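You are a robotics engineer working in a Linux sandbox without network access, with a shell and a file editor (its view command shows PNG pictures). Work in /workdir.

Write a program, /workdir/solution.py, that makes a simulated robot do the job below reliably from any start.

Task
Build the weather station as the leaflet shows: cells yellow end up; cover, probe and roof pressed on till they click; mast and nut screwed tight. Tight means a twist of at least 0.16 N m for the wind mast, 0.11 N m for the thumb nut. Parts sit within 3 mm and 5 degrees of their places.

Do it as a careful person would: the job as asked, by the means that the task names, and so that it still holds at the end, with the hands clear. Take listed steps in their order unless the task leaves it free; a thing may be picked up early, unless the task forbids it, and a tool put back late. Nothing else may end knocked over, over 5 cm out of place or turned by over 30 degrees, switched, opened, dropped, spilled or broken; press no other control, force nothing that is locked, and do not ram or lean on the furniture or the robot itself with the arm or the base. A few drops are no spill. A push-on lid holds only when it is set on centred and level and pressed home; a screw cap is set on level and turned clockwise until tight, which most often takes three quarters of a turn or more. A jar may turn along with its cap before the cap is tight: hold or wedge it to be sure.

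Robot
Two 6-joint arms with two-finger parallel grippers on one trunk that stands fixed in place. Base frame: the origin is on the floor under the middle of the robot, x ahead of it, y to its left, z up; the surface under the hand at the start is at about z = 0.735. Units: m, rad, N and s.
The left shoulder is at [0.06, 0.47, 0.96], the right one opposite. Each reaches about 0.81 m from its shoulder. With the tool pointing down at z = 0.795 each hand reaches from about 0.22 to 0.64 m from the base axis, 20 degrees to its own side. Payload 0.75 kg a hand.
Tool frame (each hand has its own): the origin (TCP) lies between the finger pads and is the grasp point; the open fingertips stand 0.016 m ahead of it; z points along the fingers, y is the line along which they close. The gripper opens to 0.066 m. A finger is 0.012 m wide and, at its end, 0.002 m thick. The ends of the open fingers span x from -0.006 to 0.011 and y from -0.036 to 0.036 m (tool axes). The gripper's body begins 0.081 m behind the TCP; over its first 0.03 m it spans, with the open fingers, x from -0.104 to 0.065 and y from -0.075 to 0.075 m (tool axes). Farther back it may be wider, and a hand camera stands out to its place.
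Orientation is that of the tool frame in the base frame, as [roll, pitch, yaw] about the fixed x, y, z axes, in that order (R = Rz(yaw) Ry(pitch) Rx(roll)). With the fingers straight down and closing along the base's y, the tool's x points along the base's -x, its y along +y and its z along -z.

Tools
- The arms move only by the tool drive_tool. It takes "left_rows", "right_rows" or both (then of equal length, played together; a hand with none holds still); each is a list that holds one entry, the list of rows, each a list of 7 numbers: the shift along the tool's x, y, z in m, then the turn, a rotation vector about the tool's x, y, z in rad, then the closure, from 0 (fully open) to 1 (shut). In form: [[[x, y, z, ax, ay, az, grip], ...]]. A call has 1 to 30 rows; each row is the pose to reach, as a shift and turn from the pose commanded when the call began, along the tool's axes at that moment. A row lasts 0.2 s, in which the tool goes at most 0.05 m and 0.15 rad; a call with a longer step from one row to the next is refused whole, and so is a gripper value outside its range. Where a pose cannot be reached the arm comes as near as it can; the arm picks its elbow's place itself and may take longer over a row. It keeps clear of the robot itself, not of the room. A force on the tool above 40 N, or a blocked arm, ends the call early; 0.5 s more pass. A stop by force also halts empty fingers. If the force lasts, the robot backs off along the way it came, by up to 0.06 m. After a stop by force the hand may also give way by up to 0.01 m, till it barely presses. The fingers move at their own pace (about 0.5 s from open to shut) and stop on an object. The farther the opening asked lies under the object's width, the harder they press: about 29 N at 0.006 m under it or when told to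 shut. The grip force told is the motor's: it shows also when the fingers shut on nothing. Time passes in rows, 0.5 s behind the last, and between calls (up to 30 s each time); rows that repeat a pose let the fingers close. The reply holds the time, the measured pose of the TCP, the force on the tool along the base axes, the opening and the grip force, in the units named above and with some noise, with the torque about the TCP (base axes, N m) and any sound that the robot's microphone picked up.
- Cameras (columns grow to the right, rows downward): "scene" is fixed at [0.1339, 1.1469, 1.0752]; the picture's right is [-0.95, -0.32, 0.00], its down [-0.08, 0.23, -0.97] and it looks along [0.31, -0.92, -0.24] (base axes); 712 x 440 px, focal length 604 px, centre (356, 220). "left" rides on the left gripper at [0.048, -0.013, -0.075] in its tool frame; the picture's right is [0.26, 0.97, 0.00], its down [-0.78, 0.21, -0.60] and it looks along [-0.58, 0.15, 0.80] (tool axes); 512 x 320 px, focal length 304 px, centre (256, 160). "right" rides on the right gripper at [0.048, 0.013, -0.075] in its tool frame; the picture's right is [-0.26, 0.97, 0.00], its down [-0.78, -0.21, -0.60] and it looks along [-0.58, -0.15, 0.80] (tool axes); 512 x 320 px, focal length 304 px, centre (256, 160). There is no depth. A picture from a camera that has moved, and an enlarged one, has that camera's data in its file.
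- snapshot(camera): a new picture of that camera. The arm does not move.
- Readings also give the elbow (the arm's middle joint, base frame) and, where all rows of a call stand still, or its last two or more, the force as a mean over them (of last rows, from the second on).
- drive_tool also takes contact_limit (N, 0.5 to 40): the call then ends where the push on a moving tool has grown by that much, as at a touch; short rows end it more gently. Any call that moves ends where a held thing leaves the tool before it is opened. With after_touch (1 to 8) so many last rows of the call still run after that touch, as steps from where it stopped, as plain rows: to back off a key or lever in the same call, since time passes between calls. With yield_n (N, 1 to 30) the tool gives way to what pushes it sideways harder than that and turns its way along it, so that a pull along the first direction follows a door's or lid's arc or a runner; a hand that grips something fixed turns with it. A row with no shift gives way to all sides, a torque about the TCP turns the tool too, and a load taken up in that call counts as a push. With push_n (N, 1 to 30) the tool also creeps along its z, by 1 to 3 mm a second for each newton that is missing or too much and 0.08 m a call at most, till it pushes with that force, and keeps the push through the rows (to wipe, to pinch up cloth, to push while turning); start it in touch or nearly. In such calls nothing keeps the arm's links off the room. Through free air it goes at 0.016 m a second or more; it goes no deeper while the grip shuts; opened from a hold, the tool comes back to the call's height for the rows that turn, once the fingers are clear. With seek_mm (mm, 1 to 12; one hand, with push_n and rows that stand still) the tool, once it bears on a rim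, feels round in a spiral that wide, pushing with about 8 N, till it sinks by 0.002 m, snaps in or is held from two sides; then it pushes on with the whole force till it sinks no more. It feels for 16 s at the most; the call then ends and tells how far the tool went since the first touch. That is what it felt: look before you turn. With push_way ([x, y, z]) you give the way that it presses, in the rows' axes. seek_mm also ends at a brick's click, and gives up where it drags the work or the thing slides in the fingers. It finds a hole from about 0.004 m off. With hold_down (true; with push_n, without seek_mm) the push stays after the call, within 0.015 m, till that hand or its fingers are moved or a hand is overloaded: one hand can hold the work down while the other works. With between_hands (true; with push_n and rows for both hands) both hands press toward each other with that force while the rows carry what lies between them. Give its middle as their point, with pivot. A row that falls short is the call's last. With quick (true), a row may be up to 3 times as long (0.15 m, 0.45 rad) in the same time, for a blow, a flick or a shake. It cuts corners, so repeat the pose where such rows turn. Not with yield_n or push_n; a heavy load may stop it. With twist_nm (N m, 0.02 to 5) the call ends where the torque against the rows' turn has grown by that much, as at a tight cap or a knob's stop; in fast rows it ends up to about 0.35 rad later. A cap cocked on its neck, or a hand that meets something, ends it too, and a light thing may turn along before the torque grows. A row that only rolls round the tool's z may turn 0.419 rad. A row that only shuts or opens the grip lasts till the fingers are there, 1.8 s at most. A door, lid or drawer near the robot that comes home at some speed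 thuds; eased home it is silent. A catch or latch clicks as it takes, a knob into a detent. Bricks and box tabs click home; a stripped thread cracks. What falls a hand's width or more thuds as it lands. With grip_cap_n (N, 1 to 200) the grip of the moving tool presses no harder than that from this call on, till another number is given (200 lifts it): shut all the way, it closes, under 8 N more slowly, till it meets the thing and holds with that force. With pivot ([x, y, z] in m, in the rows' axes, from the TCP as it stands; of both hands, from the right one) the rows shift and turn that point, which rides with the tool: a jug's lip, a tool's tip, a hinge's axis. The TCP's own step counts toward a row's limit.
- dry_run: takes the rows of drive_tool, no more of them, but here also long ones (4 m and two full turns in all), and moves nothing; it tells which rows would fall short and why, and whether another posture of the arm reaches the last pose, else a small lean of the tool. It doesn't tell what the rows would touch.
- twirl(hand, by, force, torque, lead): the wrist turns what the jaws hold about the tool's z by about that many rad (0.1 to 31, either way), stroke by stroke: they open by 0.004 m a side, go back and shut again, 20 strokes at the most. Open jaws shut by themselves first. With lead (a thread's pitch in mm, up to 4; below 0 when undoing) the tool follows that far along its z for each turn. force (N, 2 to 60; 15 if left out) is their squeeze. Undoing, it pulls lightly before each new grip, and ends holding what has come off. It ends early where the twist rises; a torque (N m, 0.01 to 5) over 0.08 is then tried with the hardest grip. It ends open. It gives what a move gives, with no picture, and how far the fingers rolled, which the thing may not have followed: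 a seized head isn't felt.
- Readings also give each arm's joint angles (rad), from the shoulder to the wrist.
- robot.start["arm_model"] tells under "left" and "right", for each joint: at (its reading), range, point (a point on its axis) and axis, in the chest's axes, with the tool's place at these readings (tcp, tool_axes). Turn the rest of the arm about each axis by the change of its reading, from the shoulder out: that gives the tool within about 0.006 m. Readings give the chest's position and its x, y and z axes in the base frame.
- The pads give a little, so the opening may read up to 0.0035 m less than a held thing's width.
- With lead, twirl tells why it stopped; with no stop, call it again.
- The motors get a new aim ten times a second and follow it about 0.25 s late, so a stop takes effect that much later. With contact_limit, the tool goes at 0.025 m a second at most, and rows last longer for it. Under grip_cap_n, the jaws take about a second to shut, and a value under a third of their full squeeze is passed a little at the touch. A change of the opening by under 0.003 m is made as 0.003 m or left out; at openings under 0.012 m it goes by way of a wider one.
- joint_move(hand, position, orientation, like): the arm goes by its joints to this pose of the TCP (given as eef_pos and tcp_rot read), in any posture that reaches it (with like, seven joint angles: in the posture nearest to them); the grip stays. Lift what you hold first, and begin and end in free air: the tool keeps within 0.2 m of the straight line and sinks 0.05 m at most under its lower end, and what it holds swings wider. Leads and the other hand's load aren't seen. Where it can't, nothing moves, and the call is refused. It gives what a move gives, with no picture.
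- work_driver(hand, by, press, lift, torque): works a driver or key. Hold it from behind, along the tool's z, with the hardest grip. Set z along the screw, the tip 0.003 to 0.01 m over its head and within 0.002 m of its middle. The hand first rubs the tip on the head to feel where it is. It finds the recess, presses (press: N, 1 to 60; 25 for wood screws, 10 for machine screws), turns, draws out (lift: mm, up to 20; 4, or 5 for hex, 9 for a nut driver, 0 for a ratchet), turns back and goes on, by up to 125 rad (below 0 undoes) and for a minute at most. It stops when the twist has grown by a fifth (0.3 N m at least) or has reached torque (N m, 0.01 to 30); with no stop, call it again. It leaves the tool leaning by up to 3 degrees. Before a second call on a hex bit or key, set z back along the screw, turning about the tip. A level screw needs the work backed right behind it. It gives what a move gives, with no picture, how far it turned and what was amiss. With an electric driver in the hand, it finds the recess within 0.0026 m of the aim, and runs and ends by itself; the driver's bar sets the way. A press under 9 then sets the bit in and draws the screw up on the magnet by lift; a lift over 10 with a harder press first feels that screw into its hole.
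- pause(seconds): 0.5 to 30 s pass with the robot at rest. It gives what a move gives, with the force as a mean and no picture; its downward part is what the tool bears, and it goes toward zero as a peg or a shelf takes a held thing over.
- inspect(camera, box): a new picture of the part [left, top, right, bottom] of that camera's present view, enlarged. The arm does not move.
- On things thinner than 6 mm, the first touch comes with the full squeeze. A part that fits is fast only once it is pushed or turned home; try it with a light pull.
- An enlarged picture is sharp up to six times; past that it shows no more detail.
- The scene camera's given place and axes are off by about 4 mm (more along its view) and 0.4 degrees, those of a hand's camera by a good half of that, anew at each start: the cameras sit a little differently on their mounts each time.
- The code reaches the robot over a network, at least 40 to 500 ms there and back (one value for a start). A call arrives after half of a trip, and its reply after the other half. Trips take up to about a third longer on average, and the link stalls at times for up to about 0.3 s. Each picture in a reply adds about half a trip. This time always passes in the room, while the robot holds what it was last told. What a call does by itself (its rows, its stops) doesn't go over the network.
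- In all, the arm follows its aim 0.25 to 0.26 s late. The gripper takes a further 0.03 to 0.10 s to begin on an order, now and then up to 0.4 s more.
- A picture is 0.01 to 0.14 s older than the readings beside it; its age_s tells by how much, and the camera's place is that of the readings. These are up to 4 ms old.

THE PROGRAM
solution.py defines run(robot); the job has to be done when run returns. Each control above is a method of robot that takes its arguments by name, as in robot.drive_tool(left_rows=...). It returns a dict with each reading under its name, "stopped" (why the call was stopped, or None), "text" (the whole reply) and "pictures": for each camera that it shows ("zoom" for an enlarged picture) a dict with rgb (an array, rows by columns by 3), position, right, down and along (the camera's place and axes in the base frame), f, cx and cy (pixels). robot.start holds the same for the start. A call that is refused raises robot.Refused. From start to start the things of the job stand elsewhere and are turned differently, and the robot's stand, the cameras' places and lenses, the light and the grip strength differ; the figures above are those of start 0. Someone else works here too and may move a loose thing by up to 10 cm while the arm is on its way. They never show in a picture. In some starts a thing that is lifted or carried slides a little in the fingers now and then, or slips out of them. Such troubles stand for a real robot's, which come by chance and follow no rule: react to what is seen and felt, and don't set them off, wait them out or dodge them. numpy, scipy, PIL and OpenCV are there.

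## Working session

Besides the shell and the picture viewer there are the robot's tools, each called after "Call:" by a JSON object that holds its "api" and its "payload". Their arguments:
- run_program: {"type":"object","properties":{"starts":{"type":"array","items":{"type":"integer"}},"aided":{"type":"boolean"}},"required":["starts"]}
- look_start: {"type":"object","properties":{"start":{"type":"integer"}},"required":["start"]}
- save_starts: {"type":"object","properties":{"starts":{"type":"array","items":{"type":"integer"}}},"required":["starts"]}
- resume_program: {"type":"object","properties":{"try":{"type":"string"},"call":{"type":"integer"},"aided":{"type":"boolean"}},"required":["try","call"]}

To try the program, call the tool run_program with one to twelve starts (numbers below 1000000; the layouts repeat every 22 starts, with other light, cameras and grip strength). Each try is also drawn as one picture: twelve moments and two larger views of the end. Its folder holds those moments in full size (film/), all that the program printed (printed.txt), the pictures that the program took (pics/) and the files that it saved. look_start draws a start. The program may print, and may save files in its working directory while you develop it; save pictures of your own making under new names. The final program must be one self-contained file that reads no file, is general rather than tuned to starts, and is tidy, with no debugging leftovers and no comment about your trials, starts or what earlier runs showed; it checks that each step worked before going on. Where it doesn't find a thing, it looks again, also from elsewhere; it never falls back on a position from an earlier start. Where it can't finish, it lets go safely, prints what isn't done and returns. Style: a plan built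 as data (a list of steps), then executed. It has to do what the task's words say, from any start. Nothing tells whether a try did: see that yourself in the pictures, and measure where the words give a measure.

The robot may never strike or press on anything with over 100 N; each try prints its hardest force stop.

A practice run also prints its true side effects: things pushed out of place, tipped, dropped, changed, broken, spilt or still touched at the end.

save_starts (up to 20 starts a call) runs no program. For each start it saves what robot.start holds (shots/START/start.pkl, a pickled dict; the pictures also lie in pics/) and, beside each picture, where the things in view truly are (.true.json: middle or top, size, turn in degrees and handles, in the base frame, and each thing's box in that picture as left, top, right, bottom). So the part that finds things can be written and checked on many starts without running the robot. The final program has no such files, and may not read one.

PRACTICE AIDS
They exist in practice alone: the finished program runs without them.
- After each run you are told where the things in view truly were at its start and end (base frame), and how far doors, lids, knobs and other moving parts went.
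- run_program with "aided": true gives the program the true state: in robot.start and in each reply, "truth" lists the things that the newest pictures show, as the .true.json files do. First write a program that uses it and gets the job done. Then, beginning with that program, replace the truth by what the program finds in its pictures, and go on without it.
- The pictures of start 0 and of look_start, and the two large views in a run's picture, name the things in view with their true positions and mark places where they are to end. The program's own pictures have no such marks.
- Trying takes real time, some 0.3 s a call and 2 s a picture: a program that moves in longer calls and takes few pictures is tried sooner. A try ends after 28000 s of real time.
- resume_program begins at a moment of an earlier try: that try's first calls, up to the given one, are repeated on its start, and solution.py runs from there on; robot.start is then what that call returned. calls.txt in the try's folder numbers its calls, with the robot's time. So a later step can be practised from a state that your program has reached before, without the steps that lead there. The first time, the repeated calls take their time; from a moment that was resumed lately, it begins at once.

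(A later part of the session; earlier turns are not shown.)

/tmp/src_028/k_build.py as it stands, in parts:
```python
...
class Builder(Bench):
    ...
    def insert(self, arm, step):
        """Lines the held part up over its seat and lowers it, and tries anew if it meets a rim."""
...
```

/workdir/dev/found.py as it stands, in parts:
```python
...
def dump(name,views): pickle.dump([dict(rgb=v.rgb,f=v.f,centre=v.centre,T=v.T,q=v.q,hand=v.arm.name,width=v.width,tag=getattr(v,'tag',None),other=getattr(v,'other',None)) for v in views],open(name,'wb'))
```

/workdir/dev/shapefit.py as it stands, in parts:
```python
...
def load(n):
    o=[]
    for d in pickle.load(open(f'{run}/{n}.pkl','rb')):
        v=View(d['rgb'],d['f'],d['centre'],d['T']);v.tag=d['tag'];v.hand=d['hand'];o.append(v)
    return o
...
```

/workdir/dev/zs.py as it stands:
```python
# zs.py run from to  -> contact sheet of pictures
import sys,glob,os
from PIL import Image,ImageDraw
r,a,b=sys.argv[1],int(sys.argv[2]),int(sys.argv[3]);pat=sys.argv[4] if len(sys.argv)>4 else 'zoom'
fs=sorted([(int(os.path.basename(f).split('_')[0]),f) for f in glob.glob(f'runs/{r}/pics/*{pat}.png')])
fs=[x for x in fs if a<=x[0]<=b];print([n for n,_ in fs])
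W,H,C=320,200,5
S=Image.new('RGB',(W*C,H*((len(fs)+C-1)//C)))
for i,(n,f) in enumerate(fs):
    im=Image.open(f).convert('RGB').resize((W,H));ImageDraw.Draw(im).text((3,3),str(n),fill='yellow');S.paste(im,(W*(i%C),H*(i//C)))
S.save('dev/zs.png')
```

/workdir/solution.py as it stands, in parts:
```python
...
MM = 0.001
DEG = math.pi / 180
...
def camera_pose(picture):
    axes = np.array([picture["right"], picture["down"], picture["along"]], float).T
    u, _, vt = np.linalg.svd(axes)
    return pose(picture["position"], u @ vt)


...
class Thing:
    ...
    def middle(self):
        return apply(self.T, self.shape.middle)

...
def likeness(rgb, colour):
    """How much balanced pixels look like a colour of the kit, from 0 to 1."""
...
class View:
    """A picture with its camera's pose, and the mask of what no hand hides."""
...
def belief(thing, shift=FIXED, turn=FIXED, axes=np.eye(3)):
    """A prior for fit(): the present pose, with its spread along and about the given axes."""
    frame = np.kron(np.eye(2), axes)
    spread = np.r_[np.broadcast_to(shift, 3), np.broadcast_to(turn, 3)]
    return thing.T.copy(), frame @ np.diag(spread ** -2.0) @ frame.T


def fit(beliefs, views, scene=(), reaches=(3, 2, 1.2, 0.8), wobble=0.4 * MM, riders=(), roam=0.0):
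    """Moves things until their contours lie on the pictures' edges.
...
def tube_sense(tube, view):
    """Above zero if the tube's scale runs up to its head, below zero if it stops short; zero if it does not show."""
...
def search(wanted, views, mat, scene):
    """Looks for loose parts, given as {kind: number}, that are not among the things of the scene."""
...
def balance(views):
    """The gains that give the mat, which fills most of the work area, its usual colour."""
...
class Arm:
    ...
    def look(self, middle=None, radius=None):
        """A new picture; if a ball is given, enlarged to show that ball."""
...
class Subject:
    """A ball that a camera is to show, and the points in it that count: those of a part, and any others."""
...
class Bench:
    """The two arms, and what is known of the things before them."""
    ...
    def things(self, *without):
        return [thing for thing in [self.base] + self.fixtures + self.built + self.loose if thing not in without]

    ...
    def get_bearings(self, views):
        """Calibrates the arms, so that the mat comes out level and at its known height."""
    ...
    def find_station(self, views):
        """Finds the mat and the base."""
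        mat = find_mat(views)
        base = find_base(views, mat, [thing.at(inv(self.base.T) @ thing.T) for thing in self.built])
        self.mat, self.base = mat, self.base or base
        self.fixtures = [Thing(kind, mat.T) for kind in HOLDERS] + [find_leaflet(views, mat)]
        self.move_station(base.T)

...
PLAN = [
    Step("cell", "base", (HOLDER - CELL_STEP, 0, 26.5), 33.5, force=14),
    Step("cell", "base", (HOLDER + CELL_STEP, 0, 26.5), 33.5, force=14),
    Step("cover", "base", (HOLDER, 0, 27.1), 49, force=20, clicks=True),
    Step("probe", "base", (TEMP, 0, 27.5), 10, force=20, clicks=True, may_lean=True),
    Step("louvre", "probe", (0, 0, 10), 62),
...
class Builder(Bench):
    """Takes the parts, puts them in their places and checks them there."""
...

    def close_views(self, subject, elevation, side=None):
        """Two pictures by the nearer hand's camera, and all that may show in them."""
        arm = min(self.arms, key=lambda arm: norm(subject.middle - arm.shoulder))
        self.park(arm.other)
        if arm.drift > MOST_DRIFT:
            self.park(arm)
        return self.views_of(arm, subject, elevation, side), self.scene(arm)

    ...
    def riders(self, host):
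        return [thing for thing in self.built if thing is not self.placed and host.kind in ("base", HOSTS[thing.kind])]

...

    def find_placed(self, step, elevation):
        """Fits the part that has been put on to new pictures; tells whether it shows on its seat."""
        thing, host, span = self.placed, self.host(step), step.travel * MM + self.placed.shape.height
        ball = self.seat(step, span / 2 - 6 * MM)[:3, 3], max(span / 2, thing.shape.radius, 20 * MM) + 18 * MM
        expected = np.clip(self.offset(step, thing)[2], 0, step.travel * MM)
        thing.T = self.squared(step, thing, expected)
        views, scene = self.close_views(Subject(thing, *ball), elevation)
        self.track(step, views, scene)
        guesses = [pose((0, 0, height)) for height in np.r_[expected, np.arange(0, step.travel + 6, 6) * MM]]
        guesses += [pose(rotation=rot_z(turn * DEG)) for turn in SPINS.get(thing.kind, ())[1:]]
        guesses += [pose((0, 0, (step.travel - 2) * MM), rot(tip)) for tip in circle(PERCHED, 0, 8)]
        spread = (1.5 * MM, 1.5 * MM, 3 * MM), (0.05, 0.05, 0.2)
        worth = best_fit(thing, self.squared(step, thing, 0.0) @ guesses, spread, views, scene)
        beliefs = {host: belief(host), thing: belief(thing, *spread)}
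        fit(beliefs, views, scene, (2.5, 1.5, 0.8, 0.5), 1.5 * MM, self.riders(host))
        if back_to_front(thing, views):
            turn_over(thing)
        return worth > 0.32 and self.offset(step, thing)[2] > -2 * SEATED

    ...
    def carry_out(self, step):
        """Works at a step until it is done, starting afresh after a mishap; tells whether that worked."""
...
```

View /workdir/dev/zs180.png

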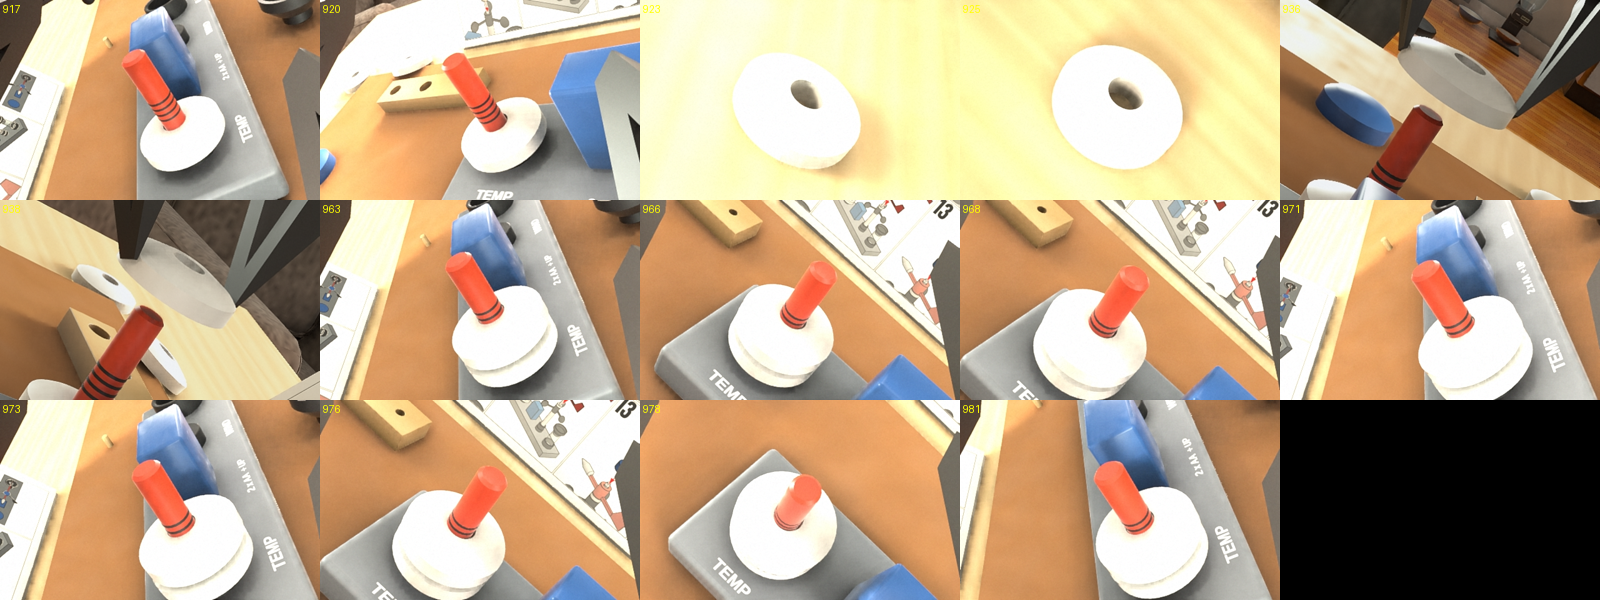

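```bash
cd /workdir; sed -n 399,437p solution.py; sed -n 451,541p solution.py; sed -n 562,624p solution.py; sed -n 1026,1036p solution.py; sed -n 1336,1366p solution.py; sed -n 1798,1804p solution.py; sed -n 1838,1875p solution.py; cat runs/055_start180/pics/963_zoom.json
cat > dev/e70.py <<'E'
import sys,glob,os,types,numpy as np
sys.path.insert(0,'/workdir')
import solution as S
from PIL import Image
for r in ('055_start180','055_start184'):
  for cam in ('left','right'):
    fs=sorted([(int(os.path.basename(f).split('_')[0]),f) for f in glob.glob(f'runs/{r}/pics/*{cam}.png')])
    print(r,cam,len(fs),[n for n,_ in fs[:30]])
E
python3 dev/e70.py; head -40 runs/055_start180/calls.txt | cut -c1-100; grep -c snapshot runs/055_start180/calls.txt; awk 'NR<640' runs/055_start180/calls.txt | grep -n "inspect" | cut -c1-40 | tr '\n' ';'
```

```text
class View:
    """A picture with its camera's pose, and the mask of what no hand hides."""

    def __init__(self, rgb, f, centre, T, arm=None, q=None):
        self.rgb, self.f, self.centre, self.T = np.asarray(rgb), f, np.asarray(centre, float), T
        self.arm, self.q = arm, q
        self.size = np.array(self.rgb.shape[1::-1])
        self.free = np.ones(self.rgb.shape[:2], bool)
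        self.gain = np.ones(3, np.float32)

    @property
    def eye(self):
        return self.T[:3, 3]

    def project(self, points):
        local = (np.asarray(points) - self.T[:3, 3]) @ self.T[:3, :3]
        return local[..., :2] / np.maximum(local[..., 2:], 0.004) * self.f + self.centre

    def rays(self, pixels):
        return np.c_[(pixels - self.centre) / self.f, np.ones(len(pixels))] @ self.T[:3, :3].T

    def depth(self, points):
        return (np.asarray(points) - self.T[:3, 3]) @ self.T[:3, 2]

    def may_show(self, thing):
        depth = self.depth(thing.middle)
        return depth > 0.03 and (np.abs(self.project(thing.middle) - self.size / 2)
                                 < self.size / 2 + 1.3 * thing.shape.radius * self.f / depth).all()

    def shows(self, pixels):
        """Whether pixels lie in the picture, clear of the hands."""
        inside = ((pixels >= 1) & (pixels < self.size - 1)).all(-1)
        u, v = np.moveaxis(np.clip(pixels, 0, self.size - 1).astype(int), -1, 0)
        return inside & self.free[v, u]

    def colours(self, pixels):
        """The balanced colours at a two-dimensional array of pixels."""
        return cv2.remap(self.rgb, (pixels - 0.5).astype(np.float32), None, cv2.INTER_LINEAR,
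                         borderMode=cv2.BORDER_REPLICATE) * self.gain
def in_line(eye, thing, others):
    """The (piece, pose) pairs of other things that show close to this thing, as seen from a point."""
    sight, found = thing.middle - eye, []

    def close(middle, radius):
        offset = middle - eye
        angle = math.acos(max(-1.0, min(1.0, unit(offset) @ unit(sight))))
        return angle < 1.1 * (radius / norm(offset) + thing.shape.radius / norm(sight))

    def carries_camera(other):
        return other.kind == "hand" and other.shape.distance(apply(inv(other.T), eye)) < 12 * MM

    for other in others:
        if other is not thing and close(other.middle, other.shape.radius) and not carries_camera(other):
            found += [(p, other.T) for p in other.shape.solids if close(apply(other.T, p.middle), p.radius)]
    return found


def outline(view, thing, around, count=90):
    """Points on the thing's visible contours: places, outward normals, piece numbers."""
    eye, shape, found = view.eye, thing.shape, []
    spacing = np.clip(6 * shape.radius * view.f / view.depth(thing.middle) / count, 2, 14)
    for number, piece in enumerate(shape.pieces):
        points = apply(thing.T, piece.points)
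        if piece.facing is not None and unit(eye - points[0]) @ thing.T[:3, :3] @ piece.facing < 0.3:
            continue
        pixels = view.project(points)
        first = cv2.convexHull(pixels.astype(np.float32), returnPoints=False)[:, 0]
        second = np.roll(first, -1)
        sides = pixels[second] - pixels[first]
        lengths = np.linalg.norm(sides, axis=1) + 1e-9
        ends = np.cumsum(lengths)
        along = np.arange(spacing / 2, ends[-1], spacing)
        k = np.searchsorted(ends, along)
        share = (1 - (ends[k] - along) / lengths[k])[:, None]
        found.append(np.c_[points[first[k]] * (1 - share) + points[second[k]] * share,
                           sides[k][:, ::-1] * [1, -1] / lengths[k, None], np.full(len(k), number)])
    found = np.vstack(found)
    found = found[view.shows(view.project(found[:, :3]))]
    places, normals, numbers = found[:, :3], found[:, 3:5], found[:, 5].astype(int)
    colours = np.array([p.colour for p in shape.pieces])[numbers]
    depth = view.depth(places)
    rays = view.rays(view.project(places) + normals * np.maximum(1.0, 0.3 * MM * view.f / depth)[:, None])
    visible = np.ones(len(places), bool)
    for piece, T in [(p, thing.T) for p in shape.solids] + around:
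        entry = piece.entry((eye - T[:3, 3]) @ T[:3, :3], rays @ T[:3, :3])
        visible &= (entry > depth - 1.5 * MM) & ~(np.isfinite(entry) & (colours == piece.colour))
    return places[visible], normals[visible], numbers[visible]


def edge_profiles(view, pixels, normals, colours, reach):
    """Samples along each normal: offsets in pixels, the picture's slope, and the strength of edges of that colour."""
    step, side = max(0.5, reach / 12), 4
    count = math.ceil(reach / step) + side + 1
    offsets = np.arange(-count, count + 1) * step
    line = pixels[:, None] + offsets[None, :, None] * normals[:, None]
    across = normals[:, None, ::-1] * [1, -1] * step
    rgb = sum(view.colours(line + k * across) for k in (-1.5, 0, 1.5)) / 3
    level = np.sqrt(rgb + 8.0)
    level = np.concatenate([level, 1.5 * (level[..., :1] - level[..., 2:])], -1)
    slope = np.linalg.norm(ndimage.gaussian_filter1d(level, 1.0, axis=1, order=1), axis=2)
    fitting = np.full(slope.shape, 0.6)
    for colour in set(colours) - {"steel"}:
        smooth = ndimage.uniform_filter1d(rgb[colours == colour], 3, axis=1)
        cue, like = contrast_cues(smooth, colour), likeness(smooth, colour)
        drop = (np.roll(cue, side - 1, 2) - np.roll(cue, 1 - side, 2)).max(0).clip(0, 1)
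        fitting[colours == colour] = drop * (0.35 + 0.65 * np.roll(like, side - 1, 1)) \
            * (1 - 0.7 * np.roll(like, 1 - side, 1))
    peak = (slope >= np.roll(slope, 1, 1)) & (slope >= np.roll(slope, -1, 1)) & (np.abs(offsets) <= reach)
    clear = ndimage.minimum_filter1d(view.shows(line), 2 * side - 1, axis=1)
    return offsets, slope, slope / (slope + 0.25) * fitting * peak * clear


def find_edges(view, pixels, normals, colours, reach):
    """Searches along each normal for the edge of that colour: offsets in pixels, and weights."""
    offsets, slope, strength = edge_profiles(view, pixels, normals, colours, reach)
    best = np.argmax(strength * np.exp(-0.5 * (offsets / reach) ** 2), 1).clip(1, len(offsets) - 2)
    rows = np.arange(len(best))
    a, b, c = (slope[rows, best + k] for k in (-1, 0, 1))
    fine = np.clip(0.5 * (a - c) / np.minimum(a - 2 * b + c, -1e-6), -0.5, 0.5)
    weight = strength[rows, best]
    return offsets[best] + fine * (offsets[1] - offsets[0]), np.where(weight > 0.08, weight, 0.0)


def contours(view, thing, scene):
    """A thing's contour points in a picture: places, normals, colours, and the pixels to a metre there."""
    places, normals, numbers = outline(view, thing, in_line(view.eye, thing, scene))
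    colours = np.array([p.colour for p in thing.shape.pieces])[numbers]
    return places, normals, colours, view.f / view.depth(thing.middle)


def fit(beliefs, views, scene=(), reaches=(3, 2, 1.2, 0.8), wobble=0.4 * MM, riders=(), roam=0.0):
    """Moves things until their contours lie on the pictures' edges.

    `beliefs` maps each thing to its prior, `reaches` are the search widths in mm,
    and each picture may shift as a whole by about `wobble`.  The `riders` move with
    the first thing and lend it their contours.  Returns, for each thing, the share
    of its contour points that found an edge, and their number.

    With `roam`, each picture's shift is first sought that far, and it keeps its shift afterwards.
    """
    things = list(beliefs)
    scene = things + [t for t in scene if t not in beliefs]
    members = list(enumerate(things)) + [(0, rider) for rider in riders]
    size, slips = 6 * len(things) + 2 * len(views), np.zeros((len(views), 2))
    if roam:
        slips += [rough_slip(view, things + list(riders), scene, roam) for view in views]
    for reach in np.array(reaches) * MM:
        terms = []
        for (i, thing), (j, view) in itertools.product(members, enumerate(views)):
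            if not view.may_show(thing):
                continue
            places, normals, colours, scale = contours(view, thing, scene)
            if len(places) < 4:
                continue
            pixels, wide = view.project(places), max(reach * scale, 1.6)
            offsets, weights = find_edges(view, pixels + slips[j] * scale, normals, colours, wide)
            back = np.c_[normals, -((pixels - view.centre) * normals).sum(1) / view.f] @ view.T[:3, :3].T
            back *= (view.f / view.depth(places))[:, None]
            J = np.zeros((len(places), size))
            J[:, 6 * i:6 * i + 6] = np.c_[back, np.cross(places - things[i].middle, back)]
            J[:, size - 2 * len(views) + 2 * j:][:, :2] = normals * scale
            noise = math.hypot(0.3, 0.08 * MM * scale) * math.sqrt(max(1.0, len(places) / 12))
            terms.append((i, J, offsets, weights / noise ** 2, max(0.25 * wide, 0.6), scale))
        H0, g0 = np.zeros((size, size)), np.zeros(size)
        for i, thing in enumerate(things):
            T, stiffness = beliefs[thing]
            centre = pose(thing.shape.middle)
            H0[6 * i:6 * i + 6, 6 * i:6 * i + 6] = stiffness
            g0[6 * i:6 * i + 6] = stiffness @ difference(thing.T @ centre, T @ centre)
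        rest = np.arange(6 * len(things), size)
        H0[rest, rest], g0[rest] = wobble ** -2, -slips.ravel() * wobble ** -2
        step = np.zeros(size)
        for soft in (4, 2, 1, 1, 1):
            H, g = H0.copy(), g0.copy()
            for _, J, offsets, weights, width, _ in terms:
                w = weights / (1 + ((offsets - J @ step) / (soft * width)) ** 2) ** 2
                H, g = H + J.T * w @ J, g + J.T * w @ offsets
            step = np.linalg.solve(H, g)
        for i, thing in members[::-1]:
            thing.T = shifted(turned(thing.T, step[6 * i + 3:6 * i + 6], things[i].middle), step[6 * i:6 * i + 3])
        slips += step[rest].reshape(-1, 2)
    for view, slip in zip(views, slips) if roam else ():
        view.T = view.T @ pose((*-slip, 0))
    support = {}
    for i, thing in enumerate(things):
        hits = [(weights > 0) & (np.abs(offsets - J @ step) < max(0.9, 0.45 * MM * scale))
                for k, J, offsets, weights, _, scale in terms if k == i]
        hits = np.concatenate(hits) if hits else np.zeros(1, bool)
        support[thing] = float(hits.mean()), int(hits.sum())
    return support


# --------------------------------------------------------------- calibration
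def balance(views):
    """The gains that give the mat, which fills most of the work area, its usual colour."""
    area = np.array(list(itertools.product(np.linspace(0.44, 0.68, 25), np.linspace(-0.35, 0.45, 80), [TABLE_HEIGHT])))
    pixels = [view.project(area)[view.shows(view.project(area))] for view in views]
    rgb = np.vstack([view.colours(p[None])[0] / view.gain for view, p in zip(views, pixels) if len(p)])
    usual = np.median(rgb, 0)
    for _ in range(4):
        usual = np.median(rgb[np.linalg.norm(rgb - usual, axis=1) < 0.25 * norm(usual)], 0)
    return (np.array([134, 95, 62]) / usual).astype(np.float32)


    def look(self, middle=None, radius=None):
        """A new picture; if a ball is given, enlarged to show that ball."""
        if middle is None:
            reply = self.robot.snapshot(camera=self.name)
        else:
            x, y, z = apply(inv(self.hand @ self.true_mount), middle)
            half = np.clip(radius / max(z, 0.02) * self.lens / self.frame[1], 1 / 12, 1 / 2) * self.frame
            centre = np.clip(np.array([x, y]) / max(z, 0.02) * self.lens + self.frame / 2, half, self.frame - half)
            box = [int(round(edge)) for edge in np.r_[centre - half, centre + half]]
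            reply = self.robot.inspect(camera=self.name, box=box)
        picture = reply["pictures"][self.name if middle is None else "zoom"]
        q = self.motors(camera_pose(picture) @ inv(self.given_mount))
        view = View(picture["rgb"], picture["f"], (picture["cx"], picture["cy"]), np.eye(4), self, q)
        self.finish(view)
        return view

    def finish(self, view):
        """Gives a view its calibrated pose and colours, and masks the hand's own fingers."""
        view.T = self.true_mount
        own = [piece.points for piece in hand_shape(round(self.width / MM)).solids[:4]]
        view.free = ~view.cover(own, 3 * view.f / self.lens)
        view.T, view.gain = self.camera_at(view.q, self.errors), self.gain


# ------------------------------------------------------------- keeping clear

# How far the fingertips, finger roots and parts of the gripper's body keep off things.
HAND_MARGINS = np.array([1.2, 1.2, 4, 4, 7, 9, 7, 3]) * MM
TRAVEL_MARGIN, ARM_MARGIN, CUBE = 16 * MM, 22 * MM, 30 * MM
TRUNK = Shape(block("black", (0, 220), (-700, 700), (735, 850)),
              *[lathe("black", (140, 850), (140, 930), at=(60, y, 0), sides=12) for y in (470, -470)])
    def things(self, *without):
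        return [thing for thing in [self.base] + self.fixtures + self.built + self.loose if thing not in without]

    def scene(self, viewer):
        """All that may show in a picture of this arm's camera, but for its own fingers."""
        return self.things() + viewer.other.body()

    def park(self, arm):
        """Takes an empty hand out of the way; tells whether it is there."""
        q = posture(arm, *PARKED)
        parked = not arm.load and (np.abs(arm.q - q).max() < 0.1 or self.try_going(arm, q))
        if parked and arm.drift > MOST_DRIFT:
            arm.rebase()
        return parked

    # Looking

    def survey(self):
        """Each hand in turn takes pictures of its half of the table, from other places each time."""
        views = []
        for arm in self.arms:
            self.park(arm.other)
            self.park(arm)
            arm.open_to(FULL_OPENING)
            for place in np.array(SURVEY):
                q = posture(arm, *place + self.chance.uniform(-1, 1, 6) * JITTER * self.surveyed)
                if self.try_going(arm, q if arm.in_range(q) else posture(arm, *place)):
                    views.append(arm.look())
        self.surveyed = True
        return views

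    def get_bearings(self, views):
        """Calibrates the arms, so that the mat comes out level and at its known height."""
        for arm in self.arms:
            own = [view for view in views if view.arm is arm]
            seat_camera(arm, own)
            arm.gain[:] = balance(own)
            for view in own:
                arm.finish(view)
        tracks = find_tracks(views)
        calibrate(self.arms, views, tracks)
        mat = find_mat(views)
        levelling = turned(np.eye(4), swing(mat.T[:3, 2], UP), mat.T[:3, 3])
        calibrate(self.arms, views, tracks, shifted(levelling, UP * (TABLE_HEIGHT + MAT_THICKNESS - mat.T[2, 3])))

{"position": [0.492, 0.3512, 0.9333], "right": [-0.8955, -0.0408, -0.4432], "down": [0.3419, 0.5745, -0.7437], "along": [0.285, -0.8175, -0.5005], "f": 694.3, "cx": 260.6, "cy": 169.1, "age_s": 0.025}055_start180 left 737 [0, 8, 11, 13, 16, 18, 21, 23, 26, 28, 31, 33, 36, 38, 41, 43, 45, 48, 50, 53, 55, 112, 114, 117, 119, 121, 124, 126, 128, 130]
055_start180 right 721 [0, 60, 63, 65, 68, 70, 73, 75, 78, 80, 83, 85, 88, 90, 92, 95, 97, 100, 102, 104, 107, 160, 163, 165, 167, 169, 172, 174, 176, 178]
055_start184 left 383 [0, 8, 11, 13, 16, 18, 21, 23, 25, 28, 30, 33, 35, 38, 40, 42, 45, 47, 49, 52, 54, 118, 137, 139, 141, 143, 145, 148, 150, 152]
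055_start184 right 446 [0, 59, 62, 64, 67, 69, 72, 74, 76, 79, 81, 84, 86, 89, 91, 93, 96, 98, 100, 103, 105, 183, 185, 187, 189, 191, 194, 196, 198, 200]
1 3.0 s drive_tool
2 4.0 s joint_move
3 7.5 s drive_tool
4 8.5 s joint_move
5 9.6 s drive_tool
6 11.5 s drive_tool
7 11.7 s snapshot
8 14.6 s drive_tool
9 14.8 s snapshot
10 18.0 s drive_tool
11 18.2 s snapshot
12 21.7 s drive_tool
13 21.9 s snapshot
14 25.4 s drive_tool
15 25.6 s snapshot
16 29.4 s drive_tool
17 29.7 s snapshot
18 32.5 s drive_tool
19 32.7 s snapshot
20 35.0 s drive_tool
21 35.2 s snapshot
22 38.4 s drive_tool
23 38.6 s snapshot
24 42.7 s drive_tool
25 42.9 s snapshot
26 45.8 s drive_tool
27 46.0 s snapshot
28 48.8 s drive_tool
29 49.0 s snapshot
30 52.5 s drive_tool
31 52.7 s snapshot
32 54.9 s drive_tool
33 55.2 s snapshot
34 57.6 s drive_tool
35 57.8 s snapshot
36 59.9 s drive_tool
37 60.1 s snapshot
38 62.3 s drive_tool
39 62.6 s snapshot
40 64.8 s drive_tool
1456
177:177 331.3 s inspect;180:180 343.4 s inspect;368:368 697.9 s inspect;371:371 710.3 s inspect;581:581 1122.7 s inspect;583:583 1126.9 s inspect;595:595 1166.5 s inspect;598:598 1180.8 s inspect;618:618 1222.7 s inspect;621:621 1233.8 s inspect;625:625 1246.1 s inspect;628:628 1256.3 s inspect;
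```

```bash
cd /workdir; cat > dev/e70.py <<'E'
import sys,glob,os,json,numpy as np
sys.path.insert(0,'/workdir')
import solution as S
from PIL import Image
def view(f):
    p=json.load(open(f[:-4]+'.json'))
    return S.View(np.array(Image.open(f).convert('RGB')),p['f'],(p['cx'],p['cy']),S.camera_pose(p))
for r in sorted(glob.glob('runs/055_*'))+sorted(glob.glob('runs/053_*')):
  out=[]
  for cam in ('left','right'):
    fs=sorted([(int(os.path.basename(f).split('_')[0]),f) for f in glob.glob(f'{r}/pics/*{cam}.png')])[1:21]
    if not fs: continue
    g=S.balance([view(f) for _,f in fs]); w=255*g
    out.append(f"{cam} mat {np.round(np.array([134,95,62])/g)} white {np.round(w)} warm {np.log((w[0]+6)/(w[2]+6)):.2f} like {S.likeness(w,'white'):.2f}")
  print(r[5:],' | '.join(out))
E
time python3 dev/e70.py; sed -n 2330,2358p solution.py; cat dev/build.py; sed -n 272,328p solution.py | grep -n -i "white"
```

```text
055_start177 left mat [132.  93.  59.] white [259. 260. 268.] warm -0.03 like 0.98 | right mat [129.  92.  61.] white [265. 263. 259.] warm 0.02 like 0.96
055_start180 left mat [191. 135.  86.] white [179. 179. 184.] warm -0.03 like 0.91 | right mat [130.  89.  56.] white [263. 272. 282.] warm -0.07 like 0.98
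055_start182 left mat [153. 107.  71.] white [223. 226. 223.] warm 0.00 like 0.95 | right mat [143. 101.  66.] white [239. 240. 240.] warm -0.00 like 0.96
055_start184 left mat [171. 125.  80.] white [200. 194. 198.] warm 0.01 like 0.93 | right mat [173. 125.  81.] white [198. 194. 195.] warm 0.01 like 0.92
055_start185 left mat [136.  90.  55.] white [251. 269. 287.] warm -0.13 like 0.98 | right mat [158. 106.  66.] white [216. 229. 240.] warm -0.10 like 0.96
055_start186 left mat [126.  84.  51.] white [271. 288. 310.] warm -0.13 like 0.98 | right mat [137.  92.  57.] white [249. 263. 277.] warm -0.10 like 0.98
055_start189 left mat [124.  84.  53.] white [276. 288. 298.] warm -0.08 like 0.98 | right mat [140.  97.  61.] white [244. 250. 259.] warm -0.06 like 0.97
055_start191 left mat [153. 104.  65.] white [223. 233. 243.] warm -0.08 like 0.97 | right mat [130.  92.  59.] white [263. 263. 268.] warm -0.02 like 0.97
055_start196 left mat [143.  99.  58.] white [239. 245. 273.] warm -0.13 like 0.97 | right mat [143.  93.  53.] white [239. 260. 298.] warm -0.22 like 0.94
055_start197 left mat [183. 132.  83.] white [187. 184. 190.] warm -0.02 like 0.92 | right mat [170. 118.  75.] white [201. 205. 211.] warm -0.05 like 0.95
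053_start132 left mat [164. 114.  72.] white [208. 212. 220.] warm -0.05 like 0.95 | right mat [205. 140.  89.] white [167. 173. 178.] warm -0.06 like 0.89
053_start133 left mat [141. 101.  62.] white [242. 240. 255.] warm -0.05 like 0.97 | right mat [151. 106.  67.] white [226. 229. 236.] warm -0.04 like 0.96
053_start134 left mat [119.  83.  56.] white [287. 292. 282.] warm 0.02 like 0.97 | right mat [153. 107.  71.] white [223. 226. 223.] warm 0.00 like 0.95
053_start135 left mat [157. 110.  67.] white [218. 220. 236.] warm -0.08 like 0.96 | right mat [164. 119.  82.] white [208. 204. 193.] warm 0.08 like 0.89
053_start136 left mat [134.  94.  62.] white [255. 258. 255.] warm 0.00 like 0.97 | right mat [155. 103.  66.] white [220. 235. 240.] warm -0.08 like 0.97
053_start137 left mat [139.  95.  61.] white [246. 255. 259.] warm -0.05 like 0.97 | right mat [129.  88.  56.] white [265. 275. 282.] warm -0.06 like 0.98
053_start138 left mat [148. 101.  64.] white [231. 240. 247.] warm -0.07 like 0.97 | right mat [160. 106.  68.] white [214. 229. 232.] warm -0.08 like 0.96
053_start139 left mat [139. 101.  67.] white [246. 240. 236.] warm 0.04 like 0.95 | right mat [149. 101.  66.] white [229. 240. 240.] warm -0.04 like 0.97
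053_start162 left mat [136.  91.  58.] white [251. 266. 273.] warm -0.08 like 0.98 | right mat [144.  99.  64.] white [237. 245. 247.] warm -0.04 like 0.97
053_start163 left mat [132.  98.  63.] white [259. 247. 251.] warm 0.03 like 0.96 | right mat [146.  98.  59.] white [234. 247. 268.] warm -0.13 like 0.97
    def make_room(self):
        """Brings to the front what would be shut in at its turn; tells whether that has moved the base.

        A base that has been swung aside is swung back once the parts are out.
        """
        for thing in self.loose:
            later = self.foreseen(thing.kind).pick_cost(thing)
            way = later > AWKWARD and self.best_clearing(thing, later - 1)
            if way:
                self.examine(thing)
                way = self.best_clearing(thing, later) or way
                self.clearings_left -= bool(way.blockers or way.socket)
                for other in way.blockers:
                    self.examine(other)
                    self.put_aside(other, way.base)
                if way.socket:
                    self.swings += 2 * [(way.socket, self.base.T)]      # two tries for the way back
                    self.swing_base(way.socket, way.base.T)
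                    return True
                if way.blockers:
                    return self.make_room()
                self.put_aside(thing, by_tips=way.by_tips)
        while self.swings:
            socket, before = self.swings.pop()
            if norm(difference(self.base.T, before)[:3]) > 8 * MM:
                self.swing_base(socket, before)
                return True
        return False

# usage: build.py tail.py [checkpoint.pkl]   |  build.py final
import sys,glob,base64,zlib
s=''.join(open(f).read() for f in sorted(glob.glob('src/*.py')))
if sys.argv[1]!='final':
    ck=base64.b64encode(zlib.compress(open(sys.argv[2],'rb').read())).decode() if len(sys.argv)>2 else ''
    s+=open('dev/harness.py').read()+open('dev/x_common.py').read()+f'CK={ck!r}\n'+open(sys.argv[1]).read()
else: s=''.join(l for l in s.splitlines(True) if not l.strip().startswith(('note(','keep(')) and not l.rstrip().endswith('# dev'))
compile(s,'solution.py','exec');open('solution.py','w').write(s);print(len(s.splitlines()),'lines')
19:    "louvre": Shape(lathe("white", (26.1, 0), (26.1, 8.2), (11.2, 13.1)), hole(7.5, 13.1)),
28:    "ring": Shape(lathe("white", (11.1, 0), (11.1, 6.6), (10.6, 7.1)), hole(4.4, 7.1)),
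42:    "leaflet": Shape(loft("white", (-9, (-210, 210), (179, 189)), (252, (-210, 210), (325, 332)))),
real	0m7.583s
user	0m5.495s
sys	0m0.161s
```

Call:
{"api": "save_starts", "payload": {"starts": [180,184]}}

```text
shots/180: start.pkl, pics/000_scene.true.json, pics/000_right.true.json, pics/000_left.true.json
shots/184: start.pkl, pics/000_scene.true.json, pics/000_right.true.json, pics/000_left.true.json
```

```bash
cd /workdir; python3 dev/zs.py 055_start180 8 56 left; sed -n 762,866p solution.py; sed -n 908,915p solution.py; sed -n 972,1024p solution.py; sed -n 1102,1134p solution.py; sed -n 1876,1889p solution.py
```

```text
[8, 11, 13, 16, 18, 21, 23, 26, 28, 31, 33, 36, 38, 41, 43, 45, 48, 50, 53, 55]
UPRIGHT, UPSIDE_DOWN = (0, 0, 1, 360), (180, 0, 1, 360)
RESTS = {
    "cell": [UPRIGHT, (0, 90, 16, 360), UPSIDE_DOWN],
    "cover": [(90, 0, 12, 180), (0, 90, 12, 180), (0, 0, 12, 180)],
    "probe": [UPRIGHT, (0, 90, 32, 360)],
    "louvre": [UPRIGHT, UPSIDE_DOWN],
    "roof": [UPRIGHT, (160, 0, 6, 360)],
    "tube": [UPRIGHT, (0, 90, 12, 180)],
    "funnel": [UPRIGHT, (0, 59, 12, 360), UPSIDE_DOWN],
    "mast": [UPRIGHT] + [(0, tip, 40, 360) for tip in (106, 95, 84, 72, 60, 48, 36)],
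    "rotor": [(0, 0, 12, 120), (180, 0, 12, 120)],
    "ring": [UPRIGHT, (0, 40, 6, 360), (0, 90, 4, 180)],
    "vane": [(0, 0, 48, 360), (80, 0, 48, 360), (-80, 0, 48, 360)],
    "nut": [UPRIGHT, (0, 90, 8, 360), UPSIDE_DOWN],
}
UNEVEN = ("mast", "vane")       # parts that lie at a slant on level ground
SCALE_START, SCALE_PITCH = 19.3 * MM, 4.52 * MM     # the eleven marks on the tube


def telling_colours(kind):
    """The colours by which a part is sought; small bits of steel are no help."""
    return sorted({p.finish for p in SHAPES[kind].solids if p.colour != "steel" or p.radius > 30 * MM})


def resting(kind, rotation, place):
    """The pose in which a part, turned so, has its middle over `place` and its lowest point at its height."""
    shape = SHAPES[kind]
    middle = rotation @ shape.middle
    return pose(np.asarray(place) - [middle[0], middle[1], (shape.points @ rotation[2]).min()], rotation)


def gather_votes(views, colours, heights):
    """For each colour, how much of it the views show at each voxel: arrays by z, y and x."""
    (x, y), size = TABLE_CORNER, tuple(round(n) for n in TABLE_SIZE / VOXEL)
    total = np.zeros((len(heights), size[1], size[0], len(colours) + 1), np.float32)
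    for view in views:
        rgb = cv2.GaussianBlur(view.rgb, (0, 0), 0.7) * view.gain
        layers = np.dstack([likeness(rgb, c) * view.free for c in colours] + [view.free]).astype(np.float32)
        lens = np.array([[view.f, 0, view.centre[0] - 0.5], [0, view.f, view.centre[1] - 0.5], [0, 0, 1]])
        for k, z in enumerate(heights):
            M = lens @ inv(view.T)[:3] @ [[VOXEL, 0, x], [0, VOXEL, y], [0, 0, z], [0, 0, 1]]
            depth = (M[2, 0] * np.arange(size[0]) + M[2, 1] * np.arange(size[1])[:, None] + M[2, 2])[..., None]
            weight = np.where(depth > 0.05, 0.09 / (0.03 + depth ** 2), 0).astype(np.float32)
            total[k] += weight * cv2.warpPerspective(layers, M, size, flags=cv2.INTER_LINEAR | cv2.WARP_INVERSE_MAP)
    return {c: total[..., k] / (total[..., -1] + 0.2) for k, c in enumerate(colours)}


@functools.cache
def stencils(kind):
    """For each way of resting: its rotation, and weighted voxels in and around the part."""
    shape, found, chance = SHAPES[kind], [], np.random.default_rng(0)
    low, high = shape.points.min(0) - 9 * MM, shape.points.max(0) + 9 * MM
    cloud = chance.uniform(low, high, (30000, 3))
    gap, groups = shape.distance(cloud), []
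    colours = telling_colours(kind)
    for colour in colours:
        own = np.min([p.distance(cloud) for p in shape.solids if p.finish == colour], 0)
        groups += [(colour, cloud[own < 0.2 * MM][:120 // len(colours)], 1 / len(colours)),
                   (colour, cloud[(gap > 4 * MM) & (own < 9 * MM)][:200 // len(colours)], -1 / len(colours))]
    for about_x, about_y, steps, span in RESTS[kind]:
        for yaw in np.arange(steps) * span / steps:
            R = rot_z(yaw * DEG) @ rot_y(about_y * DEG) @ rot_x(about_x * DEG)
            entries = []
            for colour, points, weight in groups:
                cells = np.round(apply(resting(kind, R, (0, 0, -VOXEL / 2)), points) / VOXEL).astype(int)
                cells = cells[(cells[:, 2] >= 0) & (cells[:, 2] < 25)]
                entries += [(colour, cell, weight / len(cells)) for cell in cells]
            found.append((R, entries))
    return found


def likely_poses(kind, votes, mat, count):
    """The poses on the mat or the table at which the votes look most like this part."""
    pad, found = 36, []
    colours = telling_colours(kind)
    padded = {c: np.pad(votes[c], ((0, 0), (pad, pad), (pad, pad))) for c in colours}
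    rows, columns = next(iter(votes.values())).shape[1:]
    places = np.dstack(np.meshgrid(np.arange(columns), np.arange(rows))) * VOXEL + TABLE_CORNER
    off_mat = mat.shape.distance(apply(inv(mat.T), np.dstack([places, np.full((rows, columns), mat.middle[2])])))
    for lift, allowed in ((0, off_mat > -4 * MM), (3, off_mat < 15 * MM)):
        seeds = np.any([votes[c][lift:lift + 16].max(0) > 0.4 for c in colours], 0)
        v, u = np.nonzero(allowed & ndimage.maximum_filter(seeds, 1 + 2 * int(SHAPES[kind].radius / 3 / VOXEL)))
        index = np.ravel_multi_index((lift, v + pad, u + pad), next(iter(padded.values())).shape)
        for R, entries in stencils(kind) if len(index) else ():
            score = np.zeros(len(index), np.float32)
            for colour, (x, y, z), weight in entries:
                score += weight * padded[colour].ravel()[index + (z * (rows + 2 * pad) + y) * (columns + 2 * pad) + x]
            for _ in range(count):
                best = np.argmax(score)
                ground = mat.T[2, 3] - MAT_THICKNESS + lift * VOXEL
                found.append((float(score[best]), resting(kind, R, np.r_[places[v[best], u[best]], ground])))
                score[np.hypot(v - v[best], u - u[best]) < 7] = -1
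    spots = []
    for score, T in sorted(found, key=lambda item: -item[0]):
        thing = Thing(kind, T)
        spot = next((s for s in spots if norm((s[0].middle - thing.middle)[:2]) < 22 * MM), None)
        alike = [t.T for t in spot or () if norm(t.T[2] - T[2]) < 0.002]      # these rest the same way
        if score > 0.12 and spot is None and len(spots) < count:
            spots.append([thing])
        elif score > 0.12 and spot and len(spot) < 7 and len(alike) < 2 \
                and all(A[:3, 0] @ T[:3, 0] + A[:3, 2] @ T[:3, 2] < 0.3 for A in alike):
            spot.append(thing)
    return [thing for spot in spots for thing in spot]


def best_views(thing, views, count):
    """The views that show most of a thing."""
    points = apply(thing.T, thing.shape.skin[::max(1, len(thing.shape.skin) // 60)])
    worth = [view.shows(view.project(points)).mean() ** 2 * view.f / view.depth(thing.middle)
             if view.depth(thing.middle) > 0.05 else 0 for view in views]
    return [views[i] for i in np.argsort(worth)[::-1][:count] if worth[i] > 0.15 * max(worth)]


def overlap(a, b):
    """How deep two things reach into each other; below zero if there is a gap between them."""
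    if norm(a.middle - b.middle) > a.shape.radius + b.shape.radius + 20 * MM:
        return -20 * MM
    return max(-x.shape.distance(apply(inv(x.T) @ y.T, np.vstack([y.shape.skin, y.shape.middle]))).min()
               for x, y in ((a, b), (b, a)))


def clear_votes(votes, thing):
    """Takes away the votes on, over and under a known thing."""
    taken = np.zeros(next(iter(votes.values())).shape[1:], np.uint8)
    for piece in thing.shape.solids:
        cells = np.round((apply(thing.T, piece.points)[:, :2] - TABLE_CORNER) / VOXEL).astype(np.int32)
        cv2.fillConvexPoly(taken, cv2.convexHull(cells), 1)
    for volume in votes.values():
        volume[:, ndimage.maximum_filter(taken, 11 if thing.kind == "leaflet" else 3) > 0] = 0


def rate(thing, views, mat, scene):
    """Fits a guess at a resting part to the views; returns how believable it is, from 0 to 1."""
    views = best_views(thing, views, 7)
    if len(views) < 2 or colouring(thing, views, scene) < 0.2:
        return 0.0
    rough = thing.kind in ("cover", "funnel", "mast") and not at_home(thing, mat)
    reaches = (12, 10, 8) * rough + (6, 4, 2.5, 1.5, 1)
    support, _ = fit({thing: resting_belief(thing, mat, 8 * MM)}, views, scene, reaches)[thing]
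    gap = 0 if at_home(thing, mat) else heights_over_ground(apply(thing.T, thing.shape.skin), mat).min()
    usual = 0.8 if thing.T[2, 2] < -0.5 else 1.0
    return usual * support * colouring(thing, views, scene) / (1 + (gap / (7 * MM)) ** 2)


def search(wanted, views, mat, scene):
    """Looks for loose parts, given as {kind: number}, that are not among the things of the scene."""
    colours = sorted({colour for kind in wanted for colour in telling_colours(kind)})
    heights = mat.T[2, 3] - MAT_THICKNESS + VOXEL * (0.5 + np.arange(28))
    votes = gather_votes(views, colours, heights)
    found = []
    for homes_only, least in ((True, 0.3), (False, 0.55), (False, 0.38), (True, 0.18), (False, 0.18)):
        known = scene + found
        solid = [thing for thing in known if thing.kind not in HOLDERS]
        for thing in solid:
            clear_votes(votes, thing)
        missing = {kind: number - sum(t.kind == kind for t in found) for kind, number in wanted.items()}
        guesses = [thing for kind, number in missing.items() if number for thing in
                   (home_poses(kind, mat) if homes_only else likely_poses(kind, votes, mat, number + 2))]
        rated = [(rate(thing, views, mat, known), k, thing) for k, thing in enumerate(guesses)]
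        for rating, _, thing in sorted(rated, reverse=True):
            if rating > least and missing[thing.kind] and all(overlap(thing, other) < 4 * MM for other in solid):
                missing[thing.kind] -= 1
                found.append(thing)
                solid.append(thing)
    return found

class Arm:
    """One arm with its hand, its camera and the part that it holds."""

    def __init__(self, robot, name):
        start = robot.start
        self.robot, self.name, self.side = robot, name, 1 if name == "left" else -1
        self.shoulder = np.add(start["arm_model"][name]["point"][1], start["chest position"])
        self.adopt(np.zeros(17))
        self.closure, self.clicked, self.other = 0.0, False, None
        self.load = self.grip = self.engaged = None     # the held part, its pose in the hand, and the Hold in use
        self.take(start)
        self.aim, self.bias, self.drift = self.read, np.zeros(6), math.inf
        picture = start["pictures"][name]
        self.mount = self.given_mount = inv(self.read) @ camera_pose(picture)
        self.lens, self.frame = picture["f"], np.array(np.shape(picture["rgb"])[1::-1])
        self.gain = np.ones(3, np.float32)

    def adopt(self, errors):
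        """Takes on a calibration: joint offsets, the camera's shift and turn, and the stand's shift and tilt."""
        self.errors, self.stand = errors, self.stand_at(errors)

    def stand_at(self, errors):
        return shifted(turned(np.eye(4), np.r_[errors[15:], 0], self.shoulder - PEDESTAL * UP), errors[12:15])

    def take(self, reply):
        rotation = Rotation.from_euler("xyz", reply[f"{self.name}_tcp_rot"]).as_matrix()
        self.read, self.width = pose(reply[f"{self.name}_eef_pos"], rotation), reply[f"{self.name}_width"]
        self.force, self.torque = np.array(reply[f"{self.name}_ft_force"]), np.array(reply[f"{self.name}_torque"])
        self.clicked |= any(word in line for line in reply["text"].splitlines() if "heard" in line for word in CLICKS)
        if self.load:
            self.load.T = self.hand @ self.grip

    @property
    def find_station(self, views):
        """Finds the mat and the base."""
        mat = find_mat(views)
        base = find_base(views, mat, [thing.at(inv(self.base.T) @ thing.T) for thing in self.built])
        self.mat, self.base = mat, self.base or base
        self.fixtures = [Thing(kind, mat.T) for kind in HOLDERS] + [find_leaflet(views, mat)]
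        self.move_station(base.T)

    def move_station(self, T):
        """Notes the base's new pose; what has been built goes with it."""
        motion = T @ inv(self.base.T)
        for thing in [self.base] + self.built:
            thing.T = motion @ thing.T
```

View /workdir/dev/zs.png

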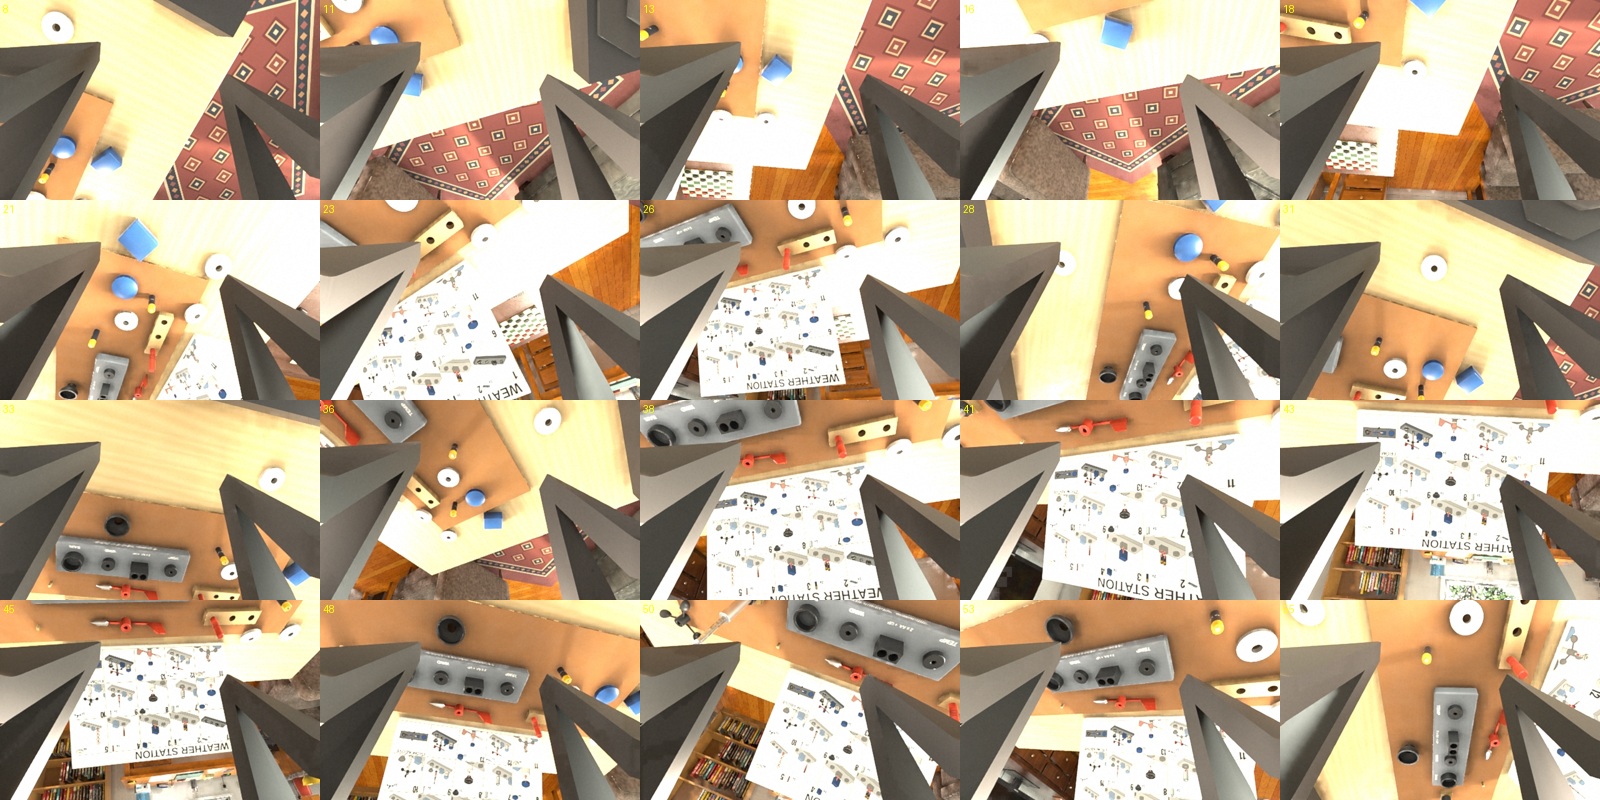

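```bash
cd /workdir; cat > dev/patch57.py <<'E'
s=open('dev/final_055.py').read()
def rep(a,b):
    global s
    assert s.count(a)==1,a
    s=s.replace(a,b)
rep('''    def close_views(self, subject, elevation, side=None):
        """Two pictures by the nearer hand's camera, and all that may show in them."""
        arm = min(self.arms,''','''    def close_views(self, subject, elevation, side=None, farther=False):
        """Two pictures by the nearer hand's camera, or the farther one's, and all that may show in them."""
        arm = (max if farther else min)(self.arms,''')
rep('''    def find_placed(self, step, elevation):''','''    def views_from_behind(self, subject):
        """Pictures of the part that has been put on by the farther hand's camera, laid true on that part."""
        views, scene = self.close_views(subject, 20 * DEG, farther=True)
        fit({self.base: belief(self.base)}, views, scene, (3, 2, 1.2), 2.5 * MM, self.built, 10 * MM)
        fit({self.placed: belief(self.placed)}, views, scene, (2, 1.2), MM, (), 3 * MM)
        return views

    def find_placed(self, step, elevation):''')
rep('''1.5 * MM, self.riders(host))
        if back_to_front(thing, views):''','''1.5 * MM, self.riders(host))
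        if thing.kind == "tube" and 0 <= sum(tube_sense(thing, view) for view in views) < FAINT_SCALE:
            views += self.views_from_behind(Subject(thing, *ball))
        if back_to_front(thing, views):''')
rep('''# the eleven marks on the tube
''','''# the eleven marks on the tube
FAINT_SCALE = 0.012                                 # under this contrast they may be facing away from the camera
''')
open('dev/final_057.py','w').write(s)
t=s+'''

import time
_sense, _btf = tube_sense, back_to_front
FAINT_SCALE = 9.0
def back_to_front(thing, views):
    if thing.kind == "tube":
        print("senses", [(v.arm.name, round(float(_sense(thing, v)), 4)) for v in views], np.round(thing.T[:3, 2], 2), COUNT, flush=True)
    return _btf(thing, views)
COUNT = [0]
class Limited:
    def __init__(self, robot):
        self._r, self._t = robot, time.time()
        self.start, self.Refused = robot.start, robot.Refused
    def __getattr__(self, name):
        COUNT[0] += 1
        if COUNT[0] > 340 or time.time() - self._t > 400:
            raise RuntimeError("shortened test: budget used up")
        return getattr(self._r, name)
def run(robot):
    Builder.make_room = lambda self: False
    builder = Builder(Limited(robot))
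    for step in PLAN[9:11]:
        print(step.part, "done:", builder.carry_out(step), COUNT, flush=True)
    raise RuntimeError("shortened test ends here")
'''
compile(t,'x','exec'); open('solution.py','w').write(t)
E
python3 dev/patch57.py
cat > dev/e71.py <<'E'
import sys,glob,os,json,pickle,types,collections,time,numpy as np
sys.path.insert(0,'/workdir/dev')
import final_057 as S
from PIL import Image
t0=time.time()
start=pickle.load(open('shots/180/start.pkl','rb'))
B=S.Bench(types.SimpleNamespace(start=start,Refused=KeyError))
def load(a,b):
    out=[]
    for arm in B.arms:
        for n,f in sorted((int(os.path.basename(f).split('_')[0]),f) for f in glob.glob(f'runs/055_start180/pics/*{arm.name}.png')):
            if a<=n<=b:
                p=json.load(open(f[:-4]+'.json')); p['rgb']=np.array(Image.open(f).convert('RGB'))
                arm.robot=types.SimpleNamespace(snapshot=lambda camera:{'pictures':{camera:p}})
                out.append(arm.look())
        arm.robot=None
    return out
views=load(1,108); B.get_bearings(views); B.find_station(views); print('cal',time.time()-t0,flush=True)
for v in views: v.arm=None
pickle.dump((views,B.mat,B.things()),open('dev/v180.pkl','wb'))
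_r=S.rate
def rate(t,*a):
    p=t.middle.round(3); r=_r(t,*a)
    if t.kind=='louvre': print('  guess',p,'->',t.middle.round(3),round(t.T[2,2],2),round(r,2),flush=True)
    return r
S.rate=rate
for t in S.search(collections.Counter(s.part for s in S.PLAN),views,B.mat,B.things()): print(t.kind,t.middle.round(3))
print(time.time()-t0)
E
(OMP_NUM_THREADS=1 OPENBLAS_NUM_THREADS=1 nohup python3 dev/e71.py > dev/e71.log 2>&1 &)
```

```text
(no output)
```

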